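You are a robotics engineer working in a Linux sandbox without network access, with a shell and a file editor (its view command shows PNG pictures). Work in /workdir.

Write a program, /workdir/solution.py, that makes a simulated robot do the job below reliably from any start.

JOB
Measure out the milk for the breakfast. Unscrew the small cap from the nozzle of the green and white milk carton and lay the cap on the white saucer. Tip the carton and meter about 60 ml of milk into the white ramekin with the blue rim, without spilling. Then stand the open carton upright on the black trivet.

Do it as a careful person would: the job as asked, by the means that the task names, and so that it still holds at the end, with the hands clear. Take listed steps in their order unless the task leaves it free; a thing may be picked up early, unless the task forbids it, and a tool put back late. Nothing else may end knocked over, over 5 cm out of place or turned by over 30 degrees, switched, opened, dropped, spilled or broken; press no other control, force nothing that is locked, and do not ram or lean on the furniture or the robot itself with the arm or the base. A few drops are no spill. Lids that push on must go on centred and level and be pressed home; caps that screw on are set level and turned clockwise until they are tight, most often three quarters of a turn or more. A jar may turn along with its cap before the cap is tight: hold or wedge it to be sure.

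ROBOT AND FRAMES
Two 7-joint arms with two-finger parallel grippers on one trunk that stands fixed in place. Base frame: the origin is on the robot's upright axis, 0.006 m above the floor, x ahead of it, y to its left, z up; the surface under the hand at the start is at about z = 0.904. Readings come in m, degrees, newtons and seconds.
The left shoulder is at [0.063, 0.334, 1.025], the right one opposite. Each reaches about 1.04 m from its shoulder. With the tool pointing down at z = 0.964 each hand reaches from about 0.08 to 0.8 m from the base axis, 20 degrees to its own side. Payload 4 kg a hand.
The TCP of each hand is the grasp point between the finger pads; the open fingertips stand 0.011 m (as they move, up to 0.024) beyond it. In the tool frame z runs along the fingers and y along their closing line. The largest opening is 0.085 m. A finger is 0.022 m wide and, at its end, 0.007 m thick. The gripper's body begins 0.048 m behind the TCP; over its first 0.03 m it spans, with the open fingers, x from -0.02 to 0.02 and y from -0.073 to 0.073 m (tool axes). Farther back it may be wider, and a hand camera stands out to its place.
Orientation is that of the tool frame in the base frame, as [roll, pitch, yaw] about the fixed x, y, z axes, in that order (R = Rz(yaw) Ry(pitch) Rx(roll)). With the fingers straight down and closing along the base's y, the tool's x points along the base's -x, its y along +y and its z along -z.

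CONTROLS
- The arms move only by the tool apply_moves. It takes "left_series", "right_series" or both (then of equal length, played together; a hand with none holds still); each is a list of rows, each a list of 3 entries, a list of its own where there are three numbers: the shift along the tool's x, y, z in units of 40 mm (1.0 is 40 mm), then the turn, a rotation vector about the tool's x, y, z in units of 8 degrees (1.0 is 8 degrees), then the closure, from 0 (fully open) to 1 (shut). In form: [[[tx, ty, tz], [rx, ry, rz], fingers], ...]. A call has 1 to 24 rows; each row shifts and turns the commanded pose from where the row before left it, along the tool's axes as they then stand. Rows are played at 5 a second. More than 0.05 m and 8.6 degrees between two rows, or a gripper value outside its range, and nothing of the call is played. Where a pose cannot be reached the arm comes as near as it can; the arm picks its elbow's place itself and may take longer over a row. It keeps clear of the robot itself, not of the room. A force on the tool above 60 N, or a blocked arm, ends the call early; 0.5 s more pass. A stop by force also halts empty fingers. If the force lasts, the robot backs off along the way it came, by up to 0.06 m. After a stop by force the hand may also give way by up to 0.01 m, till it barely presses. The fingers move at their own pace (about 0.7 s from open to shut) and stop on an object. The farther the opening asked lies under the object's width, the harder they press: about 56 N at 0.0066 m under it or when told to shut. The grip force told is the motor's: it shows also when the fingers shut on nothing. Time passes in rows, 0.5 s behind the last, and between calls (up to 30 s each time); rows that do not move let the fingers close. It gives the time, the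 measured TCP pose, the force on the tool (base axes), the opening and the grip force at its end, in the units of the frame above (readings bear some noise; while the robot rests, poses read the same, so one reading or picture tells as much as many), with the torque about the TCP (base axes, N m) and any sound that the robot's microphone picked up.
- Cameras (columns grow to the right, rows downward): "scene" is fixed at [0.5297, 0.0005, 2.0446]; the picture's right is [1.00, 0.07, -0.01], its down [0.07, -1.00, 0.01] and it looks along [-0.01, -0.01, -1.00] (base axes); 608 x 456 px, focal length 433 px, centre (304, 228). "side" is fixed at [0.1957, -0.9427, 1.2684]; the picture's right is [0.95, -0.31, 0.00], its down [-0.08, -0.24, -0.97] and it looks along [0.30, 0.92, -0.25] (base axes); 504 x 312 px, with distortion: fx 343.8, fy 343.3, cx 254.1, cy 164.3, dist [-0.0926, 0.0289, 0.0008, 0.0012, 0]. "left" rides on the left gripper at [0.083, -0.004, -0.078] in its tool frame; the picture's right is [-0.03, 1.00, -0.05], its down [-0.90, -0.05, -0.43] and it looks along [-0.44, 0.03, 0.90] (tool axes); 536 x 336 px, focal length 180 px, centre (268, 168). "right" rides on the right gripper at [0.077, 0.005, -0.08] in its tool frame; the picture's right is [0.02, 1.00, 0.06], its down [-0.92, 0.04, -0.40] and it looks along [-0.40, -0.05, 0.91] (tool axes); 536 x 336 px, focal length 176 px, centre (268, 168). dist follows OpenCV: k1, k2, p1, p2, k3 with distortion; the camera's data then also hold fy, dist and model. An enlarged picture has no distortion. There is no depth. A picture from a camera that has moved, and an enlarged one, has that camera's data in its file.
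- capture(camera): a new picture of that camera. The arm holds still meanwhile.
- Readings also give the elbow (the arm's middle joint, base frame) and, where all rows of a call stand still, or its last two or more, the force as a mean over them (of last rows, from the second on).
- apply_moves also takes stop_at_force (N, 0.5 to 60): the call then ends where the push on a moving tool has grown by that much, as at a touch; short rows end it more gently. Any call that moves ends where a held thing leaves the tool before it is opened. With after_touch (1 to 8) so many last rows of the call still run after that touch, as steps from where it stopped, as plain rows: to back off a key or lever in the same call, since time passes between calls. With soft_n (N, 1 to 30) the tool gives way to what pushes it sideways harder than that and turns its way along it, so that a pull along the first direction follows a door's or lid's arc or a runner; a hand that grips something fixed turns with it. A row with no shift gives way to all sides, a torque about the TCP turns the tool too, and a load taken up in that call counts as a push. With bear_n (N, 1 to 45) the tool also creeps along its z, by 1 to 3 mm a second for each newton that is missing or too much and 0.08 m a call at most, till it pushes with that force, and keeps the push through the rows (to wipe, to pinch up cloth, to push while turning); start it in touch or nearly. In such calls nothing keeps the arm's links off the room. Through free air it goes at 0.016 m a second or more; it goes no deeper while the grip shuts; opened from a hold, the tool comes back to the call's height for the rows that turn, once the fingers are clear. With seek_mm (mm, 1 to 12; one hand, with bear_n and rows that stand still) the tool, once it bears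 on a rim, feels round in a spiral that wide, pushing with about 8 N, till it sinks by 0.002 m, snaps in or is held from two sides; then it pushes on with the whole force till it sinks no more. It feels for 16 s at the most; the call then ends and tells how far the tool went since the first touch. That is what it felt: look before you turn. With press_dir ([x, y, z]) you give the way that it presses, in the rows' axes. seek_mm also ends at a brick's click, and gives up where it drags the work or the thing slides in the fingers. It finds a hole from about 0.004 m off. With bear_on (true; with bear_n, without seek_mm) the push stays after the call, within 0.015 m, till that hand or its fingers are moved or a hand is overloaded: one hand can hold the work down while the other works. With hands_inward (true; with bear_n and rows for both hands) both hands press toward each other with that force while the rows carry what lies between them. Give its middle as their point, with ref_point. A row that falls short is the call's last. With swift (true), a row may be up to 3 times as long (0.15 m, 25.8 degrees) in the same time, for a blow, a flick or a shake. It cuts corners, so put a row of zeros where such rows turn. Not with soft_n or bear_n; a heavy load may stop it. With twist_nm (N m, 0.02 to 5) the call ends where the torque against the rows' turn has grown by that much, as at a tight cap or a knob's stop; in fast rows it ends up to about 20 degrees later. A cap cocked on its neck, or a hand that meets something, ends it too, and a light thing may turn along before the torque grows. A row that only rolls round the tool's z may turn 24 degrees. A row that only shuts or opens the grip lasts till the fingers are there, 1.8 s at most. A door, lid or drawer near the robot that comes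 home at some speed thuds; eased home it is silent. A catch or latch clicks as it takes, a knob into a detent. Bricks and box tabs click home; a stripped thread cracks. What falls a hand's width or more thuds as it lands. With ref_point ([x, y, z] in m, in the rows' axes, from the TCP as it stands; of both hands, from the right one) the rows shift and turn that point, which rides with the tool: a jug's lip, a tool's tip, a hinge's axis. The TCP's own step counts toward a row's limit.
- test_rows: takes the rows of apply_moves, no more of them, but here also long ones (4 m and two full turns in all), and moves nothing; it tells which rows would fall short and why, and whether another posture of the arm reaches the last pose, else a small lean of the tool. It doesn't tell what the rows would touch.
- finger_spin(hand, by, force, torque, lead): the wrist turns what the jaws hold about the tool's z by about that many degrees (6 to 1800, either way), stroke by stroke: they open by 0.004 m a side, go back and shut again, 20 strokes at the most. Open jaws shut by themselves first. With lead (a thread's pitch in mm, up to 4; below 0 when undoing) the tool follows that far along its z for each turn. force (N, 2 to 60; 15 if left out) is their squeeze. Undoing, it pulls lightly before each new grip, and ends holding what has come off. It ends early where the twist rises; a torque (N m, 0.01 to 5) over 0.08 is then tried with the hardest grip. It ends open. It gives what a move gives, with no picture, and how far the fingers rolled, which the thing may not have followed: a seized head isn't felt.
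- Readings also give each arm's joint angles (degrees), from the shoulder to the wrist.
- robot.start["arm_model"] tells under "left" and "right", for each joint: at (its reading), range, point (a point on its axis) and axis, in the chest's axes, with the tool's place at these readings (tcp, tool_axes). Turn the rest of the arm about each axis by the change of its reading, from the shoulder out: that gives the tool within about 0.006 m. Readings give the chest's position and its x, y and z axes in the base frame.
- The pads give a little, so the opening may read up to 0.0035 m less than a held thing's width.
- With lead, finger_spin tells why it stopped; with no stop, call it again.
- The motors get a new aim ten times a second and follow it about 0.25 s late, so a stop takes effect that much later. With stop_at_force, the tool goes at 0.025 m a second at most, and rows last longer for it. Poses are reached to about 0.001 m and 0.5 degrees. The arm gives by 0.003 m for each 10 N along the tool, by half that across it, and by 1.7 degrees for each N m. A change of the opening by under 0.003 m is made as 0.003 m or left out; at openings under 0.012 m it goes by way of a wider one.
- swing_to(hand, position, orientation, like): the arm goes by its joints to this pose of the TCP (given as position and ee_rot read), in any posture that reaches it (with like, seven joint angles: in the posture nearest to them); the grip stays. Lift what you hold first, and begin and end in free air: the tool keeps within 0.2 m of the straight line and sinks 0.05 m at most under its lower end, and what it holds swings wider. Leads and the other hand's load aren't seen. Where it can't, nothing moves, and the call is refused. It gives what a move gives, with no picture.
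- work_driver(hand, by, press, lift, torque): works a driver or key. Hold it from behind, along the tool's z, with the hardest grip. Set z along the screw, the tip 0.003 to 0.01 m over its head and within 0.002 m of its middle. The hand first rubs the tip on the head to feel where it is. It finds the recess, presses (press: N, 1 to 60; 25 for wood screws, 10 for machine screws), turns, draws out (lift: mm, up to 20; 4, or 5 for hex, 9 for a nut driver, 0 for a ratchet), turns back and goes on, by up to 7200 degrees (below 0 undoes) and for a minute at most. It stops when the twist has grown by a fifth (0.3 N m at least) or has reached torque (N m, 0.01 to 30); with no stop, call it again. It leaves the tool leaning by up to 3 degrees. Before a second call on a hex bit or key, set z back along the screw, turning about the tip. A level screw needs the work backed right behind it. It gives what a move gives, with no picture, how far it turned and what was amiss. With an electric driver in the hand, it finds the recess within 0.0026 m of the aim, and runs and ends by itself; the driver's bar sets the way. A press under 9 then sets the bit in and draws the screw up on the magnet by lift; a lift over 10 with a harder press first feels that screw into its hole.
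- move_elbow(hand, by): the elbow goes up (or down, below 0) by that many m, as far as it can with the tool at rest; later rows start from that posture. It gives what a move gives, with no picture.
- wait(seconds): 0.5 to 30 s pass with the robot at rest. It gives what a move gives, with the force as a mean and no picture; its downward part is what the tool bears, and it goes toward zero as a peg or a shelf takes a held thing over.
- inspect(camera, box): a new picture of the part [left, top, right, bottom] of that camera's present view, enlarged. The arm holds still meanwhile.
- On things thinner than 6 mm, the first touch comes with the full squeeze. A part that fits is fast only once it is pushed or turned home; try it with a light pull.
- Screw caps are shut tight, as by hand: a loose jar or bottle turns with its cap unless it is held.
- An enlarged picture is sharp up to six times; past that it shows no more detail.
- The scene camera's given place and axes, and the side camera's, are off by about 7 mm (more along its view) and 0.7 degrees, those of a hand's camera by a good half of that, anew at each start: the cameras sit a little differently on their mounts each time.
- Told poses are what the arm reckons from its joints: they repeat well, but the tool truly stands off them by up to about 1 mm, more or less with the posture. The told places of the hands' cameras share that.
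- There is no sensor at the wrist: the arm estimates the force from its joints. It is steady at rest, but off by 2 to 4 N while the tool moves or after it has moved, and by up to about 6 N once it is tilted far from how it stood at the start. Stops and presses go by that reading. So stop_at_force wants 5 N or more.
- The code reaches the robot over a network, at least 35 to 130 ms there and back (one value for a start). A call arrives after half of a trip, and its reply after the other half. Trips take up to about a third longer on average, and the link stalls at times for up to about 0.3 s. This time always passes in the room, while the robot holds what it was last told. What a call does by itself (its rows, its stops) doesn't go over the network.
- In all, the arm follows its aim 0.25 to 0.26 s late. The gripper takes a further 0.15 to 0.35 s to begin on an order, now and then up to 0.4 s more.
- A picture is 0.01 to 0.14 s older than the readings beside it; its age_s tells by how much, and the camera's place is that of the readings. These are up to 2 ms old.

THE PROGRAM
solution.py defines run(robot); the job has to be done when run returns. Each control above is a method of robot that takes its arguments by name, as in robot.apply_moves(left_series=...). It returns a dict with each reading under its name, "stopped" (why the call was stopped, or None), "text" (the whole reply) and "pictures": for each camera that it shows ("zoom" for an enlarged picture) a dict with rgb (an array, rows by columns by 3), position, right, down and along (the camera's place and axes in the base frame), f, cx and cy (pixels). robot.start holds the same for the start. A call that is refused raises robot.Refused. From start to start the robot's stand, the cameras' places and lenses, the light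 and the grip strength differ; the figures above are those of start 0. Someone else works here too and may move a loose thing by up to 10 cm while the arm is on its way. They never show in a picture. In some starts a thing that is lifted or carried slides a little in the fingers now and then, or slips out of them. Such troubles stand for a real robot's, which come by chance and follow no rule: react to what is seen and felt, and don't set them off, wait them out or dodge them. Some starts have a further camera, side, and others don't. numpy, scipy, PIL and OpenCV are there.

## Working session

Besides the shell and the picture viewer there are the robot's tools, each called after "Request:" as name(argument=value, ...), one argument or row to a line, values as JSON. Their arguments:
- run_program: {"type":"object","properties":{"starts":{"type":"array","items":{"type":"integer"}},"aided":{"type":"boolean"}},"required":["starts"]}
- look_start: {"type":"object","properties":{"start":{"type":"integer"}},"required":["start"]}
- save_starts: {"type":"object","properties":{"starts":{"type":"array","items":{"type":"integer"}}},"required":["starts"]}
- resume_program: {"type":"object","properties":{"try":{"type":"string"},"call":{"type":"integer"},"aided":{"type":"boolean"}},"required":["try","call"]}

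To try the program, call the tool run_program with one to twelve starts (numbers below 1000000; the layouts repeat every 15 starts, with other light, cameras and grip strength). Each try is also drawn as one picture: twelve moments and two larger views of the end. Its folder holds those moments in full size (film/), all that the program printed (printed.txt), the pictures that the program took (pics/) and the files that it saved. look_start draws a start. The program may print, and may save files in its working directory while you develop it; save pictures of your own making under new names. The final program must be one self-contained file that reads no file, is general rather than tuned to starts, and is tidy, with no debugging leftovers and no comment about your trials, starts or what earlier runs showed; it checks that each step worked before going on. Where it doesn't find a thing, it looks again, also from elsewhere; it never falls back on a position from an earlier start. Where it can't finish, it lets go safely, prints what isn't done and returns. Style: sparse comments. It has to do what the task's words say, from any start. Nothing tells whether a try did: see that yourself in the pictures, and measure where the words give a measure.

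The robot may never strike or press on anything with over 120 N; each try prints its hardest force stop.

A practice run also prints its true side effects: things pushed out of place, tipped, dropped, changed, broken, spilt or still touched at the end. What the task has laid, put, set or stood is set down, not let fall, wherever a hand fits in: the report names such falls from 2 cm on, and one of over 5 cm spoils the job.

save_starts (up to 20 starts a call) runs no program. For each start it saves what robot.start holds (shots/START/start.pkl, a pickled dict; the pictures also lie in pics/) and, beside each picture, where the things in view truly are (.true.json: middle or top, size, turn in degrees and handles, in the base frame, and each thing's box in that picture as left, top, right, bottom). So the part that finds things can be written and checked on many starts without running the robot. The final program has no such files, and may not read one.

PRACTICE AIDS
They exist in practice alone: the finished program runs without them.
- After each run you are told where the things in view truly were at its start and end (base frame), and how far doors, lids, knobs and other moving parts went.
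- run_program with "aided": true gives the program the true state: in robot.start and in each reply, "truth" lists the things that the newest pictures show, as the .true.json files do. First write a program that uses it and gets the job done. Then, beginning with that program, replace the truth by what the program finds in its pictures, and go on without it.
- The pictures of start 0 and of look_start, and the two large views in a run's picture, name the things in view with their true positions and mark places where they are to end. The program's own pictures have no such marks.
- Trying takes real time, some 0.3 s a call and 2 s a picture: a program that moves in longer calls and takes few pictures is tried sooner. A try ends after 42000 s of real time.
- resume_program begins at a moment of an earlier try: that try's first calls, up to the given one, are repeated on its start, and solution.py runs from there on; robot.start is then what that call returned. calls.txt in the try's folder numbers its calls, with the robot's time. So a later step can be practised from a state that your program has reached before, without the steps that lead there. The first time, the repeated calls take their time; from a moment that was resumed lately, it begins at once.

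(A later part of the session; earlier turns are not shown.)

```bash
cd /workdir && cat build.sh && wc -l src/*.py && cat src/e_job.py
```

```text
#!/bin/bash
# ./build.sh dev | final
cd /workdir
if [ "$1" = final ]; then cat src/[a-y]_*.py | grep -v '#DEV' > solution.py; else cat src/[a-z]_*.py > solution.py; fi
python3 -m py_compile solution.py && wc -l solution.py
  242 src/a_core.py
  224 src/b_things.py
  105 src/c_milk.py
  151 src/d_rig.py
  551 src/e_job.py
   60 src/z_dev.py
   25 src/z_weigh.py
 1358 total


# ---------------------------------------------------------------- the job

MEASURE = 60.0
NOMINAL_COUNTER = 0.91
TCP_OVER_CAP = 0.0152
CARRY_CLEARANCE = 0.058
SAFE_TILT = 55.0
SQUEEZE = 17.0
ATTEMPTS = 6
ALL_CAMERAS = ("scene", *HANDS)
LOOKOUTS = ((0.3, -0.6), (0.6, -0.45), (0.62, -0.2), (0.4, -0.25))


class Slipped(Trouble):
    """The carton no longer sits well in the hand."""


class Moved(Trouble):
    """The ramekin is no longer under the nozzle."""


def require(stopped, doing):
    if stopped:
        raise Trouble(f"{doing}: {stopped}")


class Job:
    def __init__(self, robot):
        self.rig = Rig(robot)
        self.counter = NOMINAL_COUNTER
        self.states = {}
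        place, axes = self.rig.pose("left")
        camera_height = (self.rig.viewpoint("left").place - place) @ axes[:, 0]
        self.grip = np.array([0.017, 0.0, min(0.063, camera_height - 0.02)])  # the flange from the level hand's TCP
        self.carton_width, self.bite = CARTON.width, 0.0033
        self.hold = None
        self.capped = True
        self.outflow = Outflow()
        self.milk = 0.0
        self.agenda = [("the cap unscrewed and laid on the saucer", self.remove_cap),
                       ("the milk measured into the ramekin", self.pour),
                       ("the carton stood on the trivet", self.stand_carton)]

    def above(self, point, height):
        return at_height(point, self.counter + height)

    def support(self, place):
        """The height of what the carton stands on at this place."""
        return TRIVET.height if TRIVET in self.states and apart(place, self.states[TRIVET]) < 0.06 else 0.0

    # ---- seeing

    def look(self, cameras, points=None, past_carton=True):
        hulls = []
        if past_carton and CARTON in self.states:
            flange, axes = self.carton_pose()
            hulls = [flange + (CARTON.corners() * (1.05, 1.08, 1) + 0.002 * UP) @ axes.T]
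        views = [self.rig.look(camera, points, hulls) for camera in cameras]
        return [view for view in views if view is not None]

    def confirm(self, thing, state, cameras):
        """Looks closely where the thing is expected, and notes its place if it is there."""
        state = np.r_[self.above(state, thing.height + self.support(state) * (thing is CARTON)), state[3]]
        around = state[:3] + np.vstack([arc(thing.reach), arc(0.6 * thing.reach, -0.01)])
        fits = []
        for view in self.look(cameras, around, thing is not CARTON):
            fit = thing.refine([view], state)
            quality, seen = thing.quality([view], fit)
            ray = view.place - fit[:3]
            log("confirm", thing.name, view.camera, fit, "q %.2f seen %.2f" % (quality, seen), off(thing, fit))  #DEV
            if seen > 0.25:
                fits.append([(seen * ray[2]) ** 2 / np.linalg.norm(ray) ** 3, quality, *fit])
        if not fits:
            return False
        weights, qualities, fits = np.array(fits)[:, 0], np.array(fits)[:, 1], np.array(fits)[:, 2:]
        if np.average(qualities, weights=weights) < thing.enough:
            return False
        self.states[thing] = np.average(fits, 0, weights * (qualities >= thing.enough))
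        return True

    def search(self, thing):
        views = self.look(ALL_CAMERAS, past_carton=thing is not CARTON)
        tried = []
        for group in (views, *([view] for view in views)):
            for state in thing.candidates(group, self.counter, self.states.get(thing))[:3 if len(group) > 1 else 2]:
                if all(apart(state, other) > 0.015 for other in tried):
                    if self.confirm(thing, state, ALL_CAMERAS):
                        return True
                    tried.append(state)
        return False

    def from_elsewhere(self, attempt):
        """Repeats the attempt with the right hand's camera over other spots."""
        rig = self.rig
        home = self.raise_right()
        spots = [self.above(spot, 0.32) for spot in LOOKOUTS if apart(spot, rig.pose("left")[0]) > 0.25]
        succeeded = any(not rig.hover(spot, -270) and attempt() for spot in spots)
        rig.hover(home)
        return succeeded

    def locate(self, thing, cameras=ALL_CAMERAS):
        if (thing in self.states and self.confirm(thing, self.states[thing], cameras)
                or self.search(thing) or self.from_elsewhere(lambda: self.search(thing))):
            return self.states[thing]
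        raise Trouble(f"the {thing.name} is not to be seen")

    def stayed(self, thing, within, cameras=ALL_CAMERAS):
        return apart(self.states[thing], self.locate(thing, cameras)) < within

    def survey(self):
        rig = self.rig
        views = [rig.viewpoint(camera) for camera in ALL_CAMERAS]

        def find_counter():
            views.extend(self.look(ALL_CAMERAS))
            counter = calibrate(views, rig.errors, self.counter)
            self.counter = counter or self.counter
            return counter is not None

        rig.swing("right", [self.above((0.5, -0.55), 0.32)], pointing_down(-300), [-20, 18, -10, 60, 5, 105, -110])
        rig.move("left", self.above((0.5, 0.22), 0.3), pointing_down(-40))
        views += self.look(HANDS)
        require(rig.swing("right", [self.above(p, 0.29) for p in ((0.42, -0.42), (0.38, -0.48))],
                          pointing_down(-250), [-20, 18, -10, 60, 5, 105, -60]), "readying the right hand")
        require(rig.swing("left", [self.above(p, 0.3) for p in ((0.46, 0.06), (0.5, 0.12))],
                          pointing_level(-10), [48, 12, -24, 137, -63, -79, 31]), "readying the left hand")
        if not (find_counter() or self.from_elsewhere(find_counter)):
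            raise Trouble("the cameras do not agree on the counter")
        for thing in (CARTON, SAUCER, TRIVET, RAMEKIN):
            self.locate(thing)

    # ---- holding the carton

    def grip_pose(self, back=0.0, up=0.0):
        *flange, yaw = self.states[CARTON]
        yaw = wrap(yaw + 30, 180) - 30
        return flange - turn(UP, yaw) @ (self.grip + (back, 0, -up)), pointing_level(yaw)

    def near_carton(self):
        """Brings the open fingers round the carton, unless it turns out to have moved."""
        for back, up, options in ((0.075, 0.125, {}), (0.06, 0.07, {"stop_at_force": 10}),
                                  (0.048, 0, {"stop_at_force": 10})):
            stopped = self.rig.move("left", *self.grip_pose(back, up), **options)
            if not self.stayed(CARTON, 0.007, HANDS) or stopped:
                return False
        return not self.rig.move("left", *self.grip_pose(), stride=0.01)

    def take_carton(self):
        rig = self.rig
        for _ in range(ATTEMPTS):
            if self.near_carton():
                if self.close_on_carton():
                    return
                rig.jaws("left", JAWS_OPEN)
            place, axes = rig.pose("left")
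            rig.move("left", self.above(place - 0.02 * axes[:, 2], 0.26))
        raise Trouble("the carton could not be gripped")

    def close_on_carton(self):
        """Closes by steps to a bare touch, and from there as far as a firm but gentle squeeze takes."""
        rig, width, bite = self.rig, self.carton_width, self.bite
        for _ in range(8):
            for gap in (0.0096, 0.0064, 0.0032, 0):
                rig.jaws("left", width + gap)
            if width < self.carton_width and rig.squeeze("left") < 0.8:
                width -= 0.001
                continue
            rig.jaws("left", width - bite)
            rig.act("wait", seconds=0.5)
            log("bite %.1f" % ((0.06 - width + bite) * 1000), rig.opening("left"), rig.squeeze("left"), False)  #DEV
            unloaded = rig.opening("left") + rig.squeeze("left") / CARTON.stiffness
            if rig.squeeze("left") > 0.8 * SQUEEZE:
                self.carton_width, self.bite = min(width, unloaded), bite
                Carton.pinch(rig.opening("left"))
                break
            if unloaded < width - 0.0007:  # the walls have given way
                width, bite = unloaded, 0.0038
            else:
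                bite = min(bite * SQUEEZE / max(rig.squeeze("left"), 1), bite + 0.003)
        return self.see_hold()

    def hand_frame(self):
        place, axes = self.rig.pose("left")
        return place, axes @ pointing_level(0).T

    def holds_carton(self):
        return self.rig.squeeze("left") > 4

    def see_hold(self):
        """Finds how the carton sits between the fingers, and whether its cap is on."""
        place, frame = self.hand_frame()
        view = self.rig.look("left", place + HELD.sight @ frame.T)
        if view is None or not self.holds_carton():
            return False
        fit = HELD.fit(view.carry(place, frame.T, np.zeros(3)))
        log("hold", HELD.at_flange(fit[None])[0], "q %.2f" % HELD.quality([view], fit)[0], held_truth(self))  #DEV
        if HELD.quality([view], fit)[0] < HELD.enough:
            return False
        self.hold = HELD.at_flange(fit[None])[0]
        nozzle = lattice([-CARTON.nozzle], steps(0.006, 0.002), (0.006, 0.008)) @ turn(HELD.swivel, self.hold[3]).T
        self.capped = np.nanmean(view.sample("green", self.hold[:3] + nozzle)) > 0.4
        log("   capped %.2f" % np.nanmean(view.sample("green", self.hold[:3] + nozzle)))  #DEV
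        return True

    def check_hold(self):
        if not self.see_hold() or np.linalg.norm(self.hold[:3] - self.grip) > 0.018 or abs(self.hold[3]) > 9:
            raise Slipped("the carton slips in the fingers")

    def check_held(self):
        if not (self.see_hold() or self.holds_carton()):
            raise Slipped("the carton has left the fingers")

    def carton_pose(self):
        """The flange's centre and the carton's axes."""
        if self.hold is None:
            return self.states[CARTON][:3], turn(UP, self.states[CARTON][3])
        place, frame = self.hand_frame()
        return place + frame @ self.hold[:3], frame @ turn(HELD.swivel, self.hold[3])

    def hand_for(self, flange, carton_axes):
        frame = carton_axes @ turn(HELD.swivel, -self.hold[3])
        return flange - frame @ self.hold[:3], frame @ pointing_level(0)

    def upright_at(self, place, yaw, clearance):
        return self.hand_for(self.above(place, CARTON.height + clearance), turn(UP, yaw))

    def carry(self, goal, yaw, check):
        """Lifts the carton and carries it upright, in short legs with a check of the hold after each."""
        start, axes = self.carton_pose()
        first_yaw = bearing(axes[:, 0])
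        for share in np.linspace(0, 1, 1 + int(np.ceil(apart(start, goal) / 0.1 - 0.01))):
            place = start[:2] + (goal[:2] - start[:2]) * share
            pose = self.upright_at(place, first_yaw + (yaw - first_yaw) * share, CARRY_CLEARANCE)
            stopped = self.rig.move("left", *pose, stride=0.022 if share else 0.012)
            check()
            require(stopped, "carrying the carton")

    def set_down(self, place, yaw):
        rig, height = self.rig, self.support(place)
        rig.move("left", *self.upright_at(place, yaw, height + 0.014), stride=0.012)
        self.see_hold()
        rig.move("left", *self.upright_at(place, yaw, height + 0.007), stride=0.012)
        rig.move("left", *self.upright_at(place, yaw, -0.008), stride=0.002, stop_at_force=6)

    def let_go(self):
        rig = self.rig
        flange, axes = self.carton_pose()
        log("let go", flange, flange[2] - self.counter - CARTON.height)  #DEV
        self.states[CARTON], self.hold = np.r_[flange, bearing(axes[:, 0])], None
        rig.jaws("left", JAWS_OPEN)
        ahead = rig.pose("left")[1][:, 2]
        rig.shift("left", -0.06 * ahead + 0.01 * UP, stride=0.015)
        rig.shift("left", -0.03 * ahead + 0.11 * UP)

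    def put_back(self):
        """Stands the carton where it was picked up, or as near to that as the hand gets."""
        stand, yaw = self.states[CARTON], bearing(self.grip_pose()[1][:, 2])
        with contextlib.suppress(Trouble):
            self.check_held()
            if apart(stand, self.carton_pose()[0]) > 0.03:
                self.carry(stand, yaw, self.check_held)
        if self.holds_carton():
            self.set_down(self.carton_pose()[0], yaw)
        self.let_go()

    # ---- the cap

    def travel_height(self):
        """The right TCP's height over the counter at which it passes over the carton."""
        return 0.25 if self.hold is None else max(0.25, self.carton_pose()[0][2] - self.counter + 0.07)

    def raise_right(self):
        place = self.rig.pose("right")[0]
        if place[2] < self.counter + self.travel_height() - 0.015:
            self.rig.hover(self.above(place, self.travel_height()))
        return self.rig.pose("right")[0]

    def park_right(self):
        place, flange = self.raise_right(), self.carton_pose()[0]
        if place[1] > flange[1] - 0.1:
            self.rig.hover(self.above(flange + (0.03, -0.12, 0), self.travel_height()), -180)
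        require(self.rig.hover(self.above((0.28, -0.6), 0.3), -270), "clearing the right hand")

    def yaw_for(self, place):
        """A yaw of the right hand that keeps its camera away from the carton."""
        return -90 if place[1] > self.carton_pose()[0][1] - 0.03 else -285

    def holds_cap(self):
        return 0.008 < self.rig.opening("right") < 0.033 and self.rig.squeeze("right") > 4

    def present_cap(self):
        """Holds the carton out to the right hand if it stands beyond that hand's reach."""
        (flange, axes), shoulder = self.carton_pose(), self.rig.shoulder["right"]
        if apart(flange, shoulder) > 0.57:
            self.carry(shoulder + 0.48 * heading(bearing(flange - shoulder)), bearing(axes[:, 0]), self.check_hold)

    def aim_at_flange(self):
        self.check_hold()
        state = np.r_[self.carton_pose()[0], 0]
        views = self.look(("right",), state[:3] + np.vstack([arc(0.024, -0.003), arc(0.015, 0.016)]), False)
        finer = FLANGE.refine(views, state) if views else state
        log("flange", state, finer, FLANGE.quality(views, finer), off(CARTON, state), off(CARTON, finer), finer[2] - self.counter)  #DEV
        if views and FLANGE.quality(views, finer)[0] > 0.5 and apart(finer, state) < 0.006:
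            state = (state + finer) / 2
        return state[:3]

    def unscrew(self):
        rig = self.rig
        self.present_cap()
        self.raise_right()
        require(rig.hover(self.carton_pose()[0] + 0.06 * UP, -250), "reaching over the cap")
        grip = self.aim_at_flange() + (CARTON.cap_top + TCP_OVER_CAP) * UP
        require(rig.move("right", grip + 0.016 * UP, pointing_down(-250)), "reaching the cap")
        if rig.move("right", grip, pointing_down(-250), stride=0.005, stop_at_force=8):
            return
        rig.act("finger_spin", hand="right", by=-1080, force=20, torque=2.0, lead=-3)
        if not self.holds_cap():  # it may lie loose on the nozzle
            rig.jaws("right", 0.02)
        if self.holds_cap():
            rig.closure["right"] = 1 - (rig.opening("right") - 0.005) / JAWS_OPEN
            if not rig.shift("right", 0.014 * UP, stride=0.005, stop_at_force=10):
                return
        rig.jaws("right", 0.042)

    def pick_up_cap(self):
        """Takes the cap again where it has come to lie, closing along the saucer's rim if that is near."""
        rig, saucer = self.rig, self.states[SAUCER]
        self.raise_right()
        cap = self.locate(CAP)
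        yaw, outward = self.yaw_for(cap), bearing(cap - saucer)
        if apart(cap, saucer) < saucer[3] + 0.035:
            yaw += np.clip(wrap(outward - yaw, 180), -50, 50)
        for height in (self.travel_height(), 0.1):
            require(rig.hover(self.above(cap, height), yaw), "reaching for the cap")
        if self.stayed(CAP, 0.03, ("right",)):
            self.lower_right(self.states[CAP][:3] + 0.003 * heading(outward))
            rig.jaws("right", 0.006)

    def lower_right(self, place):
        """Lowers the right fingertips to the place until they, or the cap between them, touch."""
        rig = self.rig
        tips = 0.02 * rig.overhead(self.above(place, 0.03), rig.right_yaw())[:, 2]
        require(rig.hover(self.above(place[:3] - tips, 0.055), stride=0.02), "lowering the right hand")
        if rig.hover(self.above(place[:3] - tips, 0.022), stride=0.002, stop_at_force=5):
            rig.shift("right", 0.0015 * UP)

    def lay_cap(self):
        """Whether the cap has reached the saucer."""
        rig = self.rig
        self.raise_right()
        saucer = self.locate(SAUCER)
        for height in (self.travel_height() - 0.01, 0.12):
            stopped = rig.hover(self.above(saucer, height), self.yaw_for(saucer))
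            if not self.holds_cap():
                return False
            require(stopped, "carrying the cap")
        if not self.stayed(SAUCER, 0.02, ("right",)):
            return False
        saucer = self.states[SAUCER]
        self.lower_right(saucer)
        rig.jaws("right", 0.042)
        rig.hover(self.above(saucer, 0.1), stride=0.015)
        self.states[CAP] = saucer
        return apart(self.locate(CAP, ("right",)), self.locate(SAUCER, ("right",))) < 0.045

    def remove_cap(self):
        for _ in range(ATTEMPTS):
            if not self.holds_cap():
                self.rig.jaws("right", 0.042)
                self.raise_right()
                self.check_hold()
                if self.capped:
                    self.unscrew()
                else:
                    self.pick_up_cap()
            if self.holds_cap() and self.lay_cap():
                return self.park_right()
        raise Trouble("the cap does not come off" if self.capped else "the cap does not stay on the saucer")

    # ---- the pour

    def pour_pose(self, tilt, toward):
        """The lip low over the ramekin, with the carton clear of its rim and of low things beside it."""
        axes, ahead = tipped(tilt, toward), heading(toward)
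        lip = axes @ (CARTON.nozzle * heading(90 - DROOP) + CARTON.lip * UP)
        aim = self.states[RAMEKIN][:3] - np.interp(tilt, (0, SAFE_TILT), (0.1, 0.01)) * ahead
        corners = CARTON.corners()
        clearance = np.where(corners[:, 2] < -0.1, np.interp(tilt, (0, 20, 70), (CARRY_CLEARANCE, 0.07, 0.052)),
                             RAMEKIN.height + 0.011)
        return self.hand_for(self.above(aim - lip, (clearance - corners @ axes[2]).max()), axes)

    def pour_bearing(self):
        """The first way of tipping that leaves the wrist room in front of the shoulder."""
        for toward in range(80, 150, 5):
            wrists = [place - WRIST * axes[:, 2] for place, axes in
                      (self.pour_pose(tilt, toward) for tilt in range(0, 111, 10))]
            if np.linalg.norm(wrists - self.rig.shoulder["left"], axis=1).min() > 0.3:
                break
        return toward

    def tilt(self):
        return float(np.degrees(np.arccos(min(self.carton_pose()[1][2, 2], 1))))

    def tip(self, tilts, toward):
        stopped = self.rig.follow("left", [self.pour_pose(tilt, toward) for tilt in tilts])
        if not self.holds_carton():
            raise Slipped("the carton has left the fingers")
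        require(stopped, "tipping the carton")

    def tip_to(self, tilt, toward):
        start = self.tilt()
        self.tip(start + (tilt - start) * eased(int(abs(tilt - start) / 5) + 1), toward)

    def watch_ramekin(self, toward):
        """Looks into the ramekin from the pouring hand, and makes sure that it is under the nozzle."""
        ramekin = self.states[RAMEKIN]
        views = self.look(("left",), ramekin[:3] + arc(ramekin[3] + 0.003))
        fit = RAMEKIN.refine(views, ramekin, (0.003, 0.003, 0.001, 0)) if views else None
        log("watch %.1f" % self.tilt(), fit, "q %.2f seen %.2f" % RAMEKIN.quality(views, fit), off(RAMEKIN, fit))  #DEV
        if fit is None or RAMEKIN.quality(views, fit)[0] < 0.3:
            raise Moved("the ramekin does not stay in place")
        self.states[RAMEKIN] = np.r_[fit[:2], ramekin[2:]]
        return Wall(views[0], fit, toward - 90)

    def find_flow(self, toward):
        """Tips the carton by small steps until the first drops show, and stops them."""
        outflow, wall = self.outflow, self.watch_ramekin(toward)
        while outflow.remainder(0) > MEASURE:
            tilt = outflow.tilt_for(outflow.remainder(0), 3.5)
            self.tip(np.linspace(self.tilt(), tilt, 5)[1:], toward)
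            outflow.note([tilt] * 6)
            earlier, wall = wall, self.watch_ramekin(toward)
            log("splashes %.3f" % wall.splashes(earlier), outflow.remainder(0))  #DEV
            if wall.splashes(earlier) > 0.01:
                self.milk = FIRST_DROPS
                return self.tip_to(outflow.tilt_for(outflow.remainder(self.milk), -3), toward)
            self.check_hold()
        raise Trouble("too little milk is left in the carton")

    def meter(self, toward):
        """Pours by sips, each planned from the level that the ones before have left."""
        outflow, wall, wet_sips = self.outflow, None, 0
        for _ in range(18):
            self.check_hold()
            earlier, wall = wall, self.watch_ramekin(toward)
            self.milk = max(self.milk, wall.milk())
            wet_sips += wall.splashes(earlier or wall) > 0.01
            if wet_sips > 3 and self.milk <= PUDDLE:
                break
            log("gauge %.1f" % wall.milk(), wall.debug, "remainder %.0f" % outflow.remainder(self.milk))  #DEV
            missing, content = MEASURE - self.milk, outflow.remainder(self.milk)
            if missing < 3:
                return
            if content < missing + 10:
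                raise Trouble("too little milk is left in the carton")
            tilts = outflow.sip(content, self.tilt(), min(missing, 3 + 0.6 * missing, 18))
            log("sip %.1f" % (content - outflow.drained(content, tilts)), np.round(tilts, 1))  #DEV
            outflow.note(tilts)
            self.milk = max(self.milk, PUDDLE)
            self.tip(tilts, toward)
            self.rig.act("wait", seconds=1.5)
        raise Trouble("the milk is not seen to rise in the ramekin")

    def pour(self):
        for _ in range(ATTEMPTS):
            ramekin = self.locate(RAMEKIN)
            toward = self.pour_bearing()
            self.carry(ramekin[:3] - 0.1 * heading(toward), toward - 90 + DROOP, self.check_hold)
            if not self.stayed(RAMEKIN, 0.015):
                continue
            try:
                self.tip_to(SAFE_TILT, toward)
                self.check_hold()
                self.watch_ramekin(toward)
                self.tip_to(self.outflow.tilt_for(self.outflow.remainder(self.milk), -3), toward)
                if not self.milk:
                    self.find_flow(toward)
                return self.meter(toward)
            except Moved:
                continue
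            finally:
                if self.holds_carton():
                    self.tip_to(0, toward)
        raise Trouble("the ramekin does not stay in place")

    # ---- the end

    def stand_carton(self):
        (aside, axes), hidden = self.carton_pose(), []
        for _ in range(ATTEMPTS):
            trivet = self.locate(TRIVET)
            yaw = np.clip(bearing(trivet[:3] - self.rig.shoulder["left"]) - 8, -50, -35)
            self.carry(trivet, yaw, self.check_held)
            if self.confirm(TRIVET, trivet, ALL_CAMERAS) or any(apart(trivet, place) < 0.01 for place in hidden):
                self.set_down(self.states[TRIVET], yaw)
                self.let_go()
                if apart(self.locate(TRIVET), self.locate(CARTON)) < 0.035:
                    return
                self.take_carton()
            else:  # moved, or only hidden by the carton: clear the view
                hidden.append(trivet)
                self.carry(aside, bearing(axes[:, 0]), self.check_held)
        raise Trouble("the trivet does not stay in place")

    def work(self):
        self.survey()
        self.take_carton()
        slips = 0
        while self.agenda:
            try:
                self.agenda[0][1]()
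                self.agenda.pop(0)
            except Slipped:
                slips += 1
                log("SLIPPED")  #DEV
                if slips > ATTEMPTS:
                    raise
                self.park_right()
                self.put_back()
                self.locate(CARTON)
                self.take_carton()

    def free_right(self):
        if self.holds_cap():
            saucer = self.states[SAUCER]
            self.raise_right()
            self.rig.hover(self.above(saucer, self.travel_height()), self.yaw_for(saucer))
            self.rig.hover(self.above(saucer, 0.022), stride=0.005, stop_at_force=6)
        self.rig.jaws("right", 0.042)
        if CARTON in self.states:
            self.park_right()

    def free_left(self):
        if self.hold is not None:
            self.put_back()


def run(robot):
    warnings.simplefilter("ignore")
    job = Job(robot)
    try:
        job.work()
        print(f"Done, with about {job.milk:.0f} ml of milk in the ramekin.")
    except (Trouble, robot.Refused) as trouble:
        for release in (job.free_right, job.free_left):
            with contextlib.suppress(Trouble, robot.Refused):
                release()
        print(f"Stopped: {trouble}. Not done: {'; '.join(name for name, _ in job.agenda)}.")
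    afterwards(job)  #DEV
```

```bash
cd /workdir && cat src/d_rig.py && cat dev/x_crush5.py && cat dev/t34.py && cat dev/mk.sh && cat src/z_dev.py
```

```text
# ---------------------------------------------------------------- the robot

WRIST = 0.31
ARM_SPAN = 0.705


def eased(count):
    """Shares of a way, with short first and last steps and none longer than 1 / count."""
    strides = np.r_[0.35, np.ones(count - 1), 0.65, 0.2] if count > 1 else np.array([0.7, 0.3])
    return np.cumsum(strides) / strides.sum()


class Rig:
    """Moves and pictures in the base frame."""

    def __init__(self, robot):
        self.robot, self.now = robot, robot.start
        self.closure = dict.fromkeys(HANDS, 0.0)
        self.errors = {camera: np.zeros(6) for camera in (*HANDS, "scene")}
        self.shoulder = {hand: np.add(robot.start["chest position"], robot.start["arm_model"][hand]["point"][1])
                         for hand in HANDS}
        self.first_pose = {hand: self.pose(hand) for hand in HANDS}

    def pose(self, hand):
        return (np.array(self.now[hand + "_position"], float),
                Rotation.from_euler("xyz", self.now[hand + "_ee_rot"], degrees=True).as_matrix())

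    def opening(self, hand):
        return self.now[hand + "_gripper_width"]

    def squeeze(self, hand):
        return self.now[hand + "_grasp_force"]

    def act(self, control, **arguments):
        self.now = getattr(self.robot, control)(**arguments)
        return self.now["stopped"]

    def rows(self, hand, poses):
        poses = [self.pose(hand), *poses]
        return [[(axes.T @ (next_place - place) / 0.04).tolist(),
                 (Rotation.from_matrix(axes.T @ next_axes).as_rotvec(degrees=True) / 8).tolist(),
                 self.closure[hand]]
                for (place, axes), (next_place, next_axes) in zip(poses, poses[1:])]

    def follow(self, hand, poses, **options):
        """Plays the poses; returns why it stopped short, or None."""
        for part in np.array_split(np.arange(len(poses)), -(-len(poses) // 24)):
            part = [poses[i] for i in part]
            stopped = self.act("apply_moves", **{hand + "_series": self.rows(hand, part)}, **options)
            if stopped:
                return stopped
            (place, axes), (goal, goal_axes) = self.pose(hand), part[-1]
            if np.linalg.norm(place - goal) > 0.012 or Rotation.from_matrix(axes.T @ goal_axes).magnitude() > 0.04:
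                return "out of reach"
        return None

    def move(self, hand, goal, goal_axes=None, stride=0.03, **options):
        place, axes = self.pose(hand)
        swivel = Rotation.from_matrix((axes if goal_axes is None else goal_axes) @ axes.T).as_rotvec(degrees=True)
        count = int(max(np.linalg.norm(goal - place) / stride, np.linalg.norm(swivel) / 6)) + 1
        return self.follow(hand, [(place + (goal - place) * share, turn(swivel, share) @ axes)
                                  for share in eased(count)], **options)

    def shift(self, hand, by, **options):
        return self.move(hand, self.pose(hand)[0] + by, **options)

    def overhead(self, place, yaw):
        """The right tool pointing down, leaning outward as far as the reach demands."""
        outward = heading(bearing(place - self.shoulder["right"]))
        for lean in np.arange(0, 45, 0.25):
            axes = turn(np.cross(outward, UP), lean) @ pointing_down(yaw)
            if np.linalg.norm(place - WRIST * axes[:, 2] - self.shoulder["right"]) < ARM_SPAN:
                break
        return axes

    def right_yaw(self):
        """The right tool's yaw, counted through the range of its last joint: about -350 to 0."""
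        place, axes = self.pose("right")
        by_joint = self.now["right_joint angles"][6] - 180 + bearing(place - self.shoulder["right"])
        return by_joint + wrap(bearing(np.cross(axes[:, 1], UP) - axes[:, 0]) - by_joint)

    def hover(self, goal, yaw=None, stride=0.03, **options):
        """Moves the right tool in a line, fingers down."""
        (place, axes), start = self.pose("right"), self.right_yaw()
        yaw = start if yaw is None else yaw
        leans = [Rotation.from_matrix(tool @ pointing_down(angle).T).as_rotvec(degrees=True)
                 for tool, angle in ((axes, start), (self.overhead(goal, yaw), yaw))]
        angle = abs(yaw - start) + np.linalg.norm(leans[1] - leans[0])
        count = int(max(np.linalg.norm(goal - place) / stride, angle / 6)) + 1
        return self.follow("right", [
            (place + (goal - place) * share,
             turn(leans[0] + (leans[1] - leans[0]) * share, 1) @ pointing_down(start + (yaw - start) * share))
            for share in eased(count)], **options)

    def swing(self, hand, places, axes, like):
        """Goes by the joints to the first of the places that the robot accepts."""
        for place in places:
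            try:
                return self.act("swing_to", hand=hand, position=list(map(float, place)), like=like,
                                orientation=Rotation.from_matrix(axes).as_euler("xyz", degrees=True).tolist())
            except self.robot.Refused:
                continue
        return "no way there"

    def jaws(self, hand, opening):
        self.closure[hand] = float(np.clip(1 - opening / JAWS_OPEN, 0, 1))
        return self.act("apply_moves", **{hand + "_series": [[[0, 0, 0], [0, 0, 0], self.closure[hand]]] * 3})

    def hulls(self, camera):
        hulls = []
        for hand in HANDS:
            place, axes = self.pose(hand)
            half = self.opening(hand) / 2
            parts = [lattice((-0.04, 0.04), (-0.04, 0.04), (-0.14, -0.075, -0.06)),
                     lattice((-0.02, 0.02), (-0.04, 0.04), (-0.07, -0.042))]
            for side in (-1, 1):
                parts += [lattice((-0.012, 0.012), side * np.add(half, (-0.002, 0.016)), (-0.04, 0.024)),
                          lattice((-0.021, 0.021), side * np.add(half, (-0.008, 0.036)), (-0.09, -0.06, -0.022))]
            if hand != camera:
                parts.append(lattice((0.03, 0.135), (-0.035, 0.035), (-0.17, -0.065)))
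                wrist, elbow = place - WRIST * axes[:, 2], np.array(self.now[hand + "_elbow"])
                hulls += [limb(self.shoulder[hand], elbow, 0.06), limb(elbow, wrist, 0.06),
                          limb(wrist, place - 0.11 * axes[:, 2], 0.052)]
            hulls += [place + part @ axes.T for part in parts]
        return hulls

    def viewpoint(self, camera):
        """The camera as it stands now, with the start's picture as a placeholder."""
        view = View(camera, self.robot.start["pictures"][camera], self.errors)
        if camera in HANDS:
            (place, axes), (first_place, first_axes) = self.pose(camera), self.first_pose[camera]
            view.carry(first_place, axes @ first_axes.T, place)
        view.hulls = self.hulls(camera)
        return view

    def look(self, camera, points=None, hulls=()):
        """A picture, enlarged around the points if given; None if they are hardly in sight."""
        if points is None:
            picture = self.robot.capture(camera=camera)["pictures"][camera]
        else:
            view = self.viewpoint(camera)
            view.hulls += hulls
            in_sight = np.isfinite(view.sample("light", points))
            if in_sight.mean() < 0.15:
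                return None
            pixels, size = view.project(points[view.local(points)[:, 2] > 0.01]), view.rgb.shape[1::-1]
            box = np.r_[np.clip(pixels.min(0) - 8, 0, size), np.clip(pixels.max(0) + 8, 0, size)]
            picture = self.robot.inspect(camera=camera, box=[int(edge) for edge in box])["pictures"]["zoom"]
        return View(camera, picture, self.errors, [*self.hulls(camera), *hulls])


def run(robot):
    import pickle
    warnings.simplefilter("ignore")
    job = Job(robot); rig = job.rig; rig.jaws("left", 0); Fmax = rig.squeeze("left"); rig.jaws("left", 0.085)
    job.survey(); job.near_carton(); out = []; rng = np.random.default_rng(); c = 60.0
    def S(o, t): return (o, rig.opening("left") * 1000, rig.squeeze("left"), bool(rig.now["stopped"]), "crack" in rig.now["text"], rig.now["time"] - t)
    def J(o): t = rig.now["time"]; rig.jaws("left", o / 1000); return S(o, t)
    def R(os):
        t = rig.now["time"]; rig.act("apply_moves", left_series=[[[0, 0, 0.0075 * (-1) ** k], [0, 0, 0], float(1 - o / 85)] for k, o in enumerate(os)]); return S(os[-1], t)
    for k in range(48):
        t = _D["truth"][_N["carton"]]; x, y, z, a = rng.uniform(0.016, 0.021), rng.uniform(-.001, .001), job.grip[2], rng.uniform(-0.7, 0.7)
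        flange = np.r_[t["centre"][:2], t["foot_top_z"][0] + 0.1773]
        rig.move("left", flange - turn(UP, t["yaw"] + a) @ (x, y, z), pointing_level(t["yaw"] + a), stride=0.02)
        n = (3, 3, 3, 3, 4, 4, 4, 4)[k] if k < 8 else int(rng.integers(2, 7))
        J(c + 1.2); seq = [R([c - 2.2] * n + [c - 4.2] * (11 - n))]; seq.append(J(c - 4.2))
        out.append(dict(c=c, n=n, seq=seq))
        J(c + 7)
        for _ in range(16):
            J(c + 2.8); r = J(c - 0.5); J(c + 7)
            if r[2] > 1.2: c += min(0, -0.5 + r[2] / 4); break
            c -= 0.4
        if c < 46: break
    pickle.dump((Fmax, out), open("res.pkl", "wb"))
import pickle,glob,sys
for f in sorted(glob.glob('/workdir/runs/%03d_*/res.pkl'%int(sys.argv[1]))):
    Fmax,out=pickle.load(open(f,'rb')); print(f.split('/')[3],'Fmax',Fmax,len(out)); c=0; s=[]
    for o in out[:int(sys.argv[2])]:
        a,b=o['seq'][0],o['seq'][-1]
        s.append(('[c%.1f] '%o['c'] if abs(o['c']-c)>0.25 else '')+'n%s %.1f/%.0f%s%s%s'%(o['n'],b[1]-b[0],b[2],'!'*(a[3] or b[3]),'C'*(a[4] or b[4]),'(%.1f)'%a[5] if abs(a[5]-2.8)>0.15 else ''))
        if abs(o['c']-c)>0.25: c=o['c']
    print('  ',', '.join(s))
#!/bin/bash
# dev/mk.sh extra.py : dev build with an extra file before the logging
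cd /workdir; cat src/[a-y]_*.py "$@" src/z_*.py > solution.py; python3 -m py_compile solution.py


import time as _time, pickle as _pickle, sys as _sys
np.set_printoptions(suppress=True, precision=4, linewidth=220)
_D = dict(truth={}, views=[], t0=_time.time(), f=open("log.txt", "w"), n=0)
def log(*a): print(*a, file=_D["f"], flush=True)
_N = {"carton": "shelf stable milk carton", "ramekin": "blue-rimmed ramekin", "cap": "lid"}
def off(thing, state):
    t = _D["truth"].get(_N.get(thing.name, thing.name))
    return "" if not t else "off %s" % np.round((state[:2] - t["centre"][:2]) * 1000, 1)
def held_truth(job):
    t = _D["truth"].get(_N["carton"])
    if not t: return ""
    p, R = job.hand_frame(); return "true %s tilt %s" % (R.T @ (t["centre"] - p) + (0, 0, 0.0833), t["tilt"])
class _Spy:
    def __init__(s, robot): s._r = robot; s.start = robot.start; s.Refused = robot.Refused; s._note(robot.start)
    def _note(s, r):
        for t in r.get("truth", []):
            o = _D["truth"].get(t["name"])
            if o and t["name"] not in ("eggshell",) and apart(o["centre"], t["centre"]) > 0.004: log("   TRUTH moved", t["name"], o["centre"], o.get("yaw"), "->", t["centre"], t.get("yaw"), t.get("tilt"))
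            _D["truth"][t["name"]] = t
    def __getattr__(s, name):
        def call(**kw):
            t = _time.time(); _D["n"] += 1
            try: r = getattr(s._r, name)(**kw)
            except s.Refused as e: log("REFUSED", name, e); raise
            s._note(r)
            if name == "test_rows": log("test", r["text"][:200])
            if "time" in r:
                h = kw.get("hand") or ("right" if "right_series" in kw else "left")
                f = _sys._getframe(1)
                while f.f_back and isinstance(f.f_locals.get("self"), Rig): f = f.f_back
                extra = [l for l in r["text"].split("\n") if not l.startswith(("left", "right", "chest", "time"))]
                log("#%d %s %s t%.1f (%.0fs)" % (_D["n"], f.f_code.co_name, h[0], r["time"], _time.time() - t), np.array(r[h + "_position"]), "F", r[h + "_contact_force"], "w", r[h + "_gripper_width"], r[h + "_grasp_force"], np.round(r[h + "_joint angles"]).astype(int), *extra)
            return r
        return call
_look = Rig.look
def _logged_look(self, camera, points=None, hulls=()):
    v = _look(self, camera, points, hulls)
    if v is not None:
        f = _sys._getframe(1); names = []; info = {}
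        while f:
            names.append(f.f_code.co_name); me = f.f_locals.get("self")
            if "thing" in f.f_locals: info.setdefault("thing", f.f_locals["thing"].name); info.setdefault("state", f.f_locals.get("state"))
            if isinstance(me, Job): info.update(counter=me.counter, states={k.name: s for k, s in me.states.items()}, hold=me.hold, milk=me.milk)
            f = f.f_back
        _D["views"].append(dict(info, camera=camera, zoom=points is not None, hulls=v.hulls, errors=dict(self.errors), stack=names[:6], truth=dict(_D["truth"]), now={k: x for k, x in self.now.items() if k not in ("pictures", "truth", "text", "arm_model")}))
    return v
Rig.look = _logged_look
_run = run
def run(robot):
    try: _run(_Spy(robot))
    finally:
        _pickle.dump(_D["views"], open("views.pkl", "wb")); print("real %.0f s, %d pictures" % (_time.time() - _D["t0"], len(_D["views"])))
def afterwards(job):
    job.look(("scene",), job.states[RAMEKIN][:3] + arc(0.12))
    if "weigh" in globals() and _D["truth"] and job.states[RAMEKIN][1] < 0.13:
        rig = job.rig
        rig.move("left", job.above((0.52, 0.0), 0.33), pointing_level(-20)); rig.move("left", job.above((0.5, 0.6), 0.38), pointing_level(25))
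        weigh(job)
```

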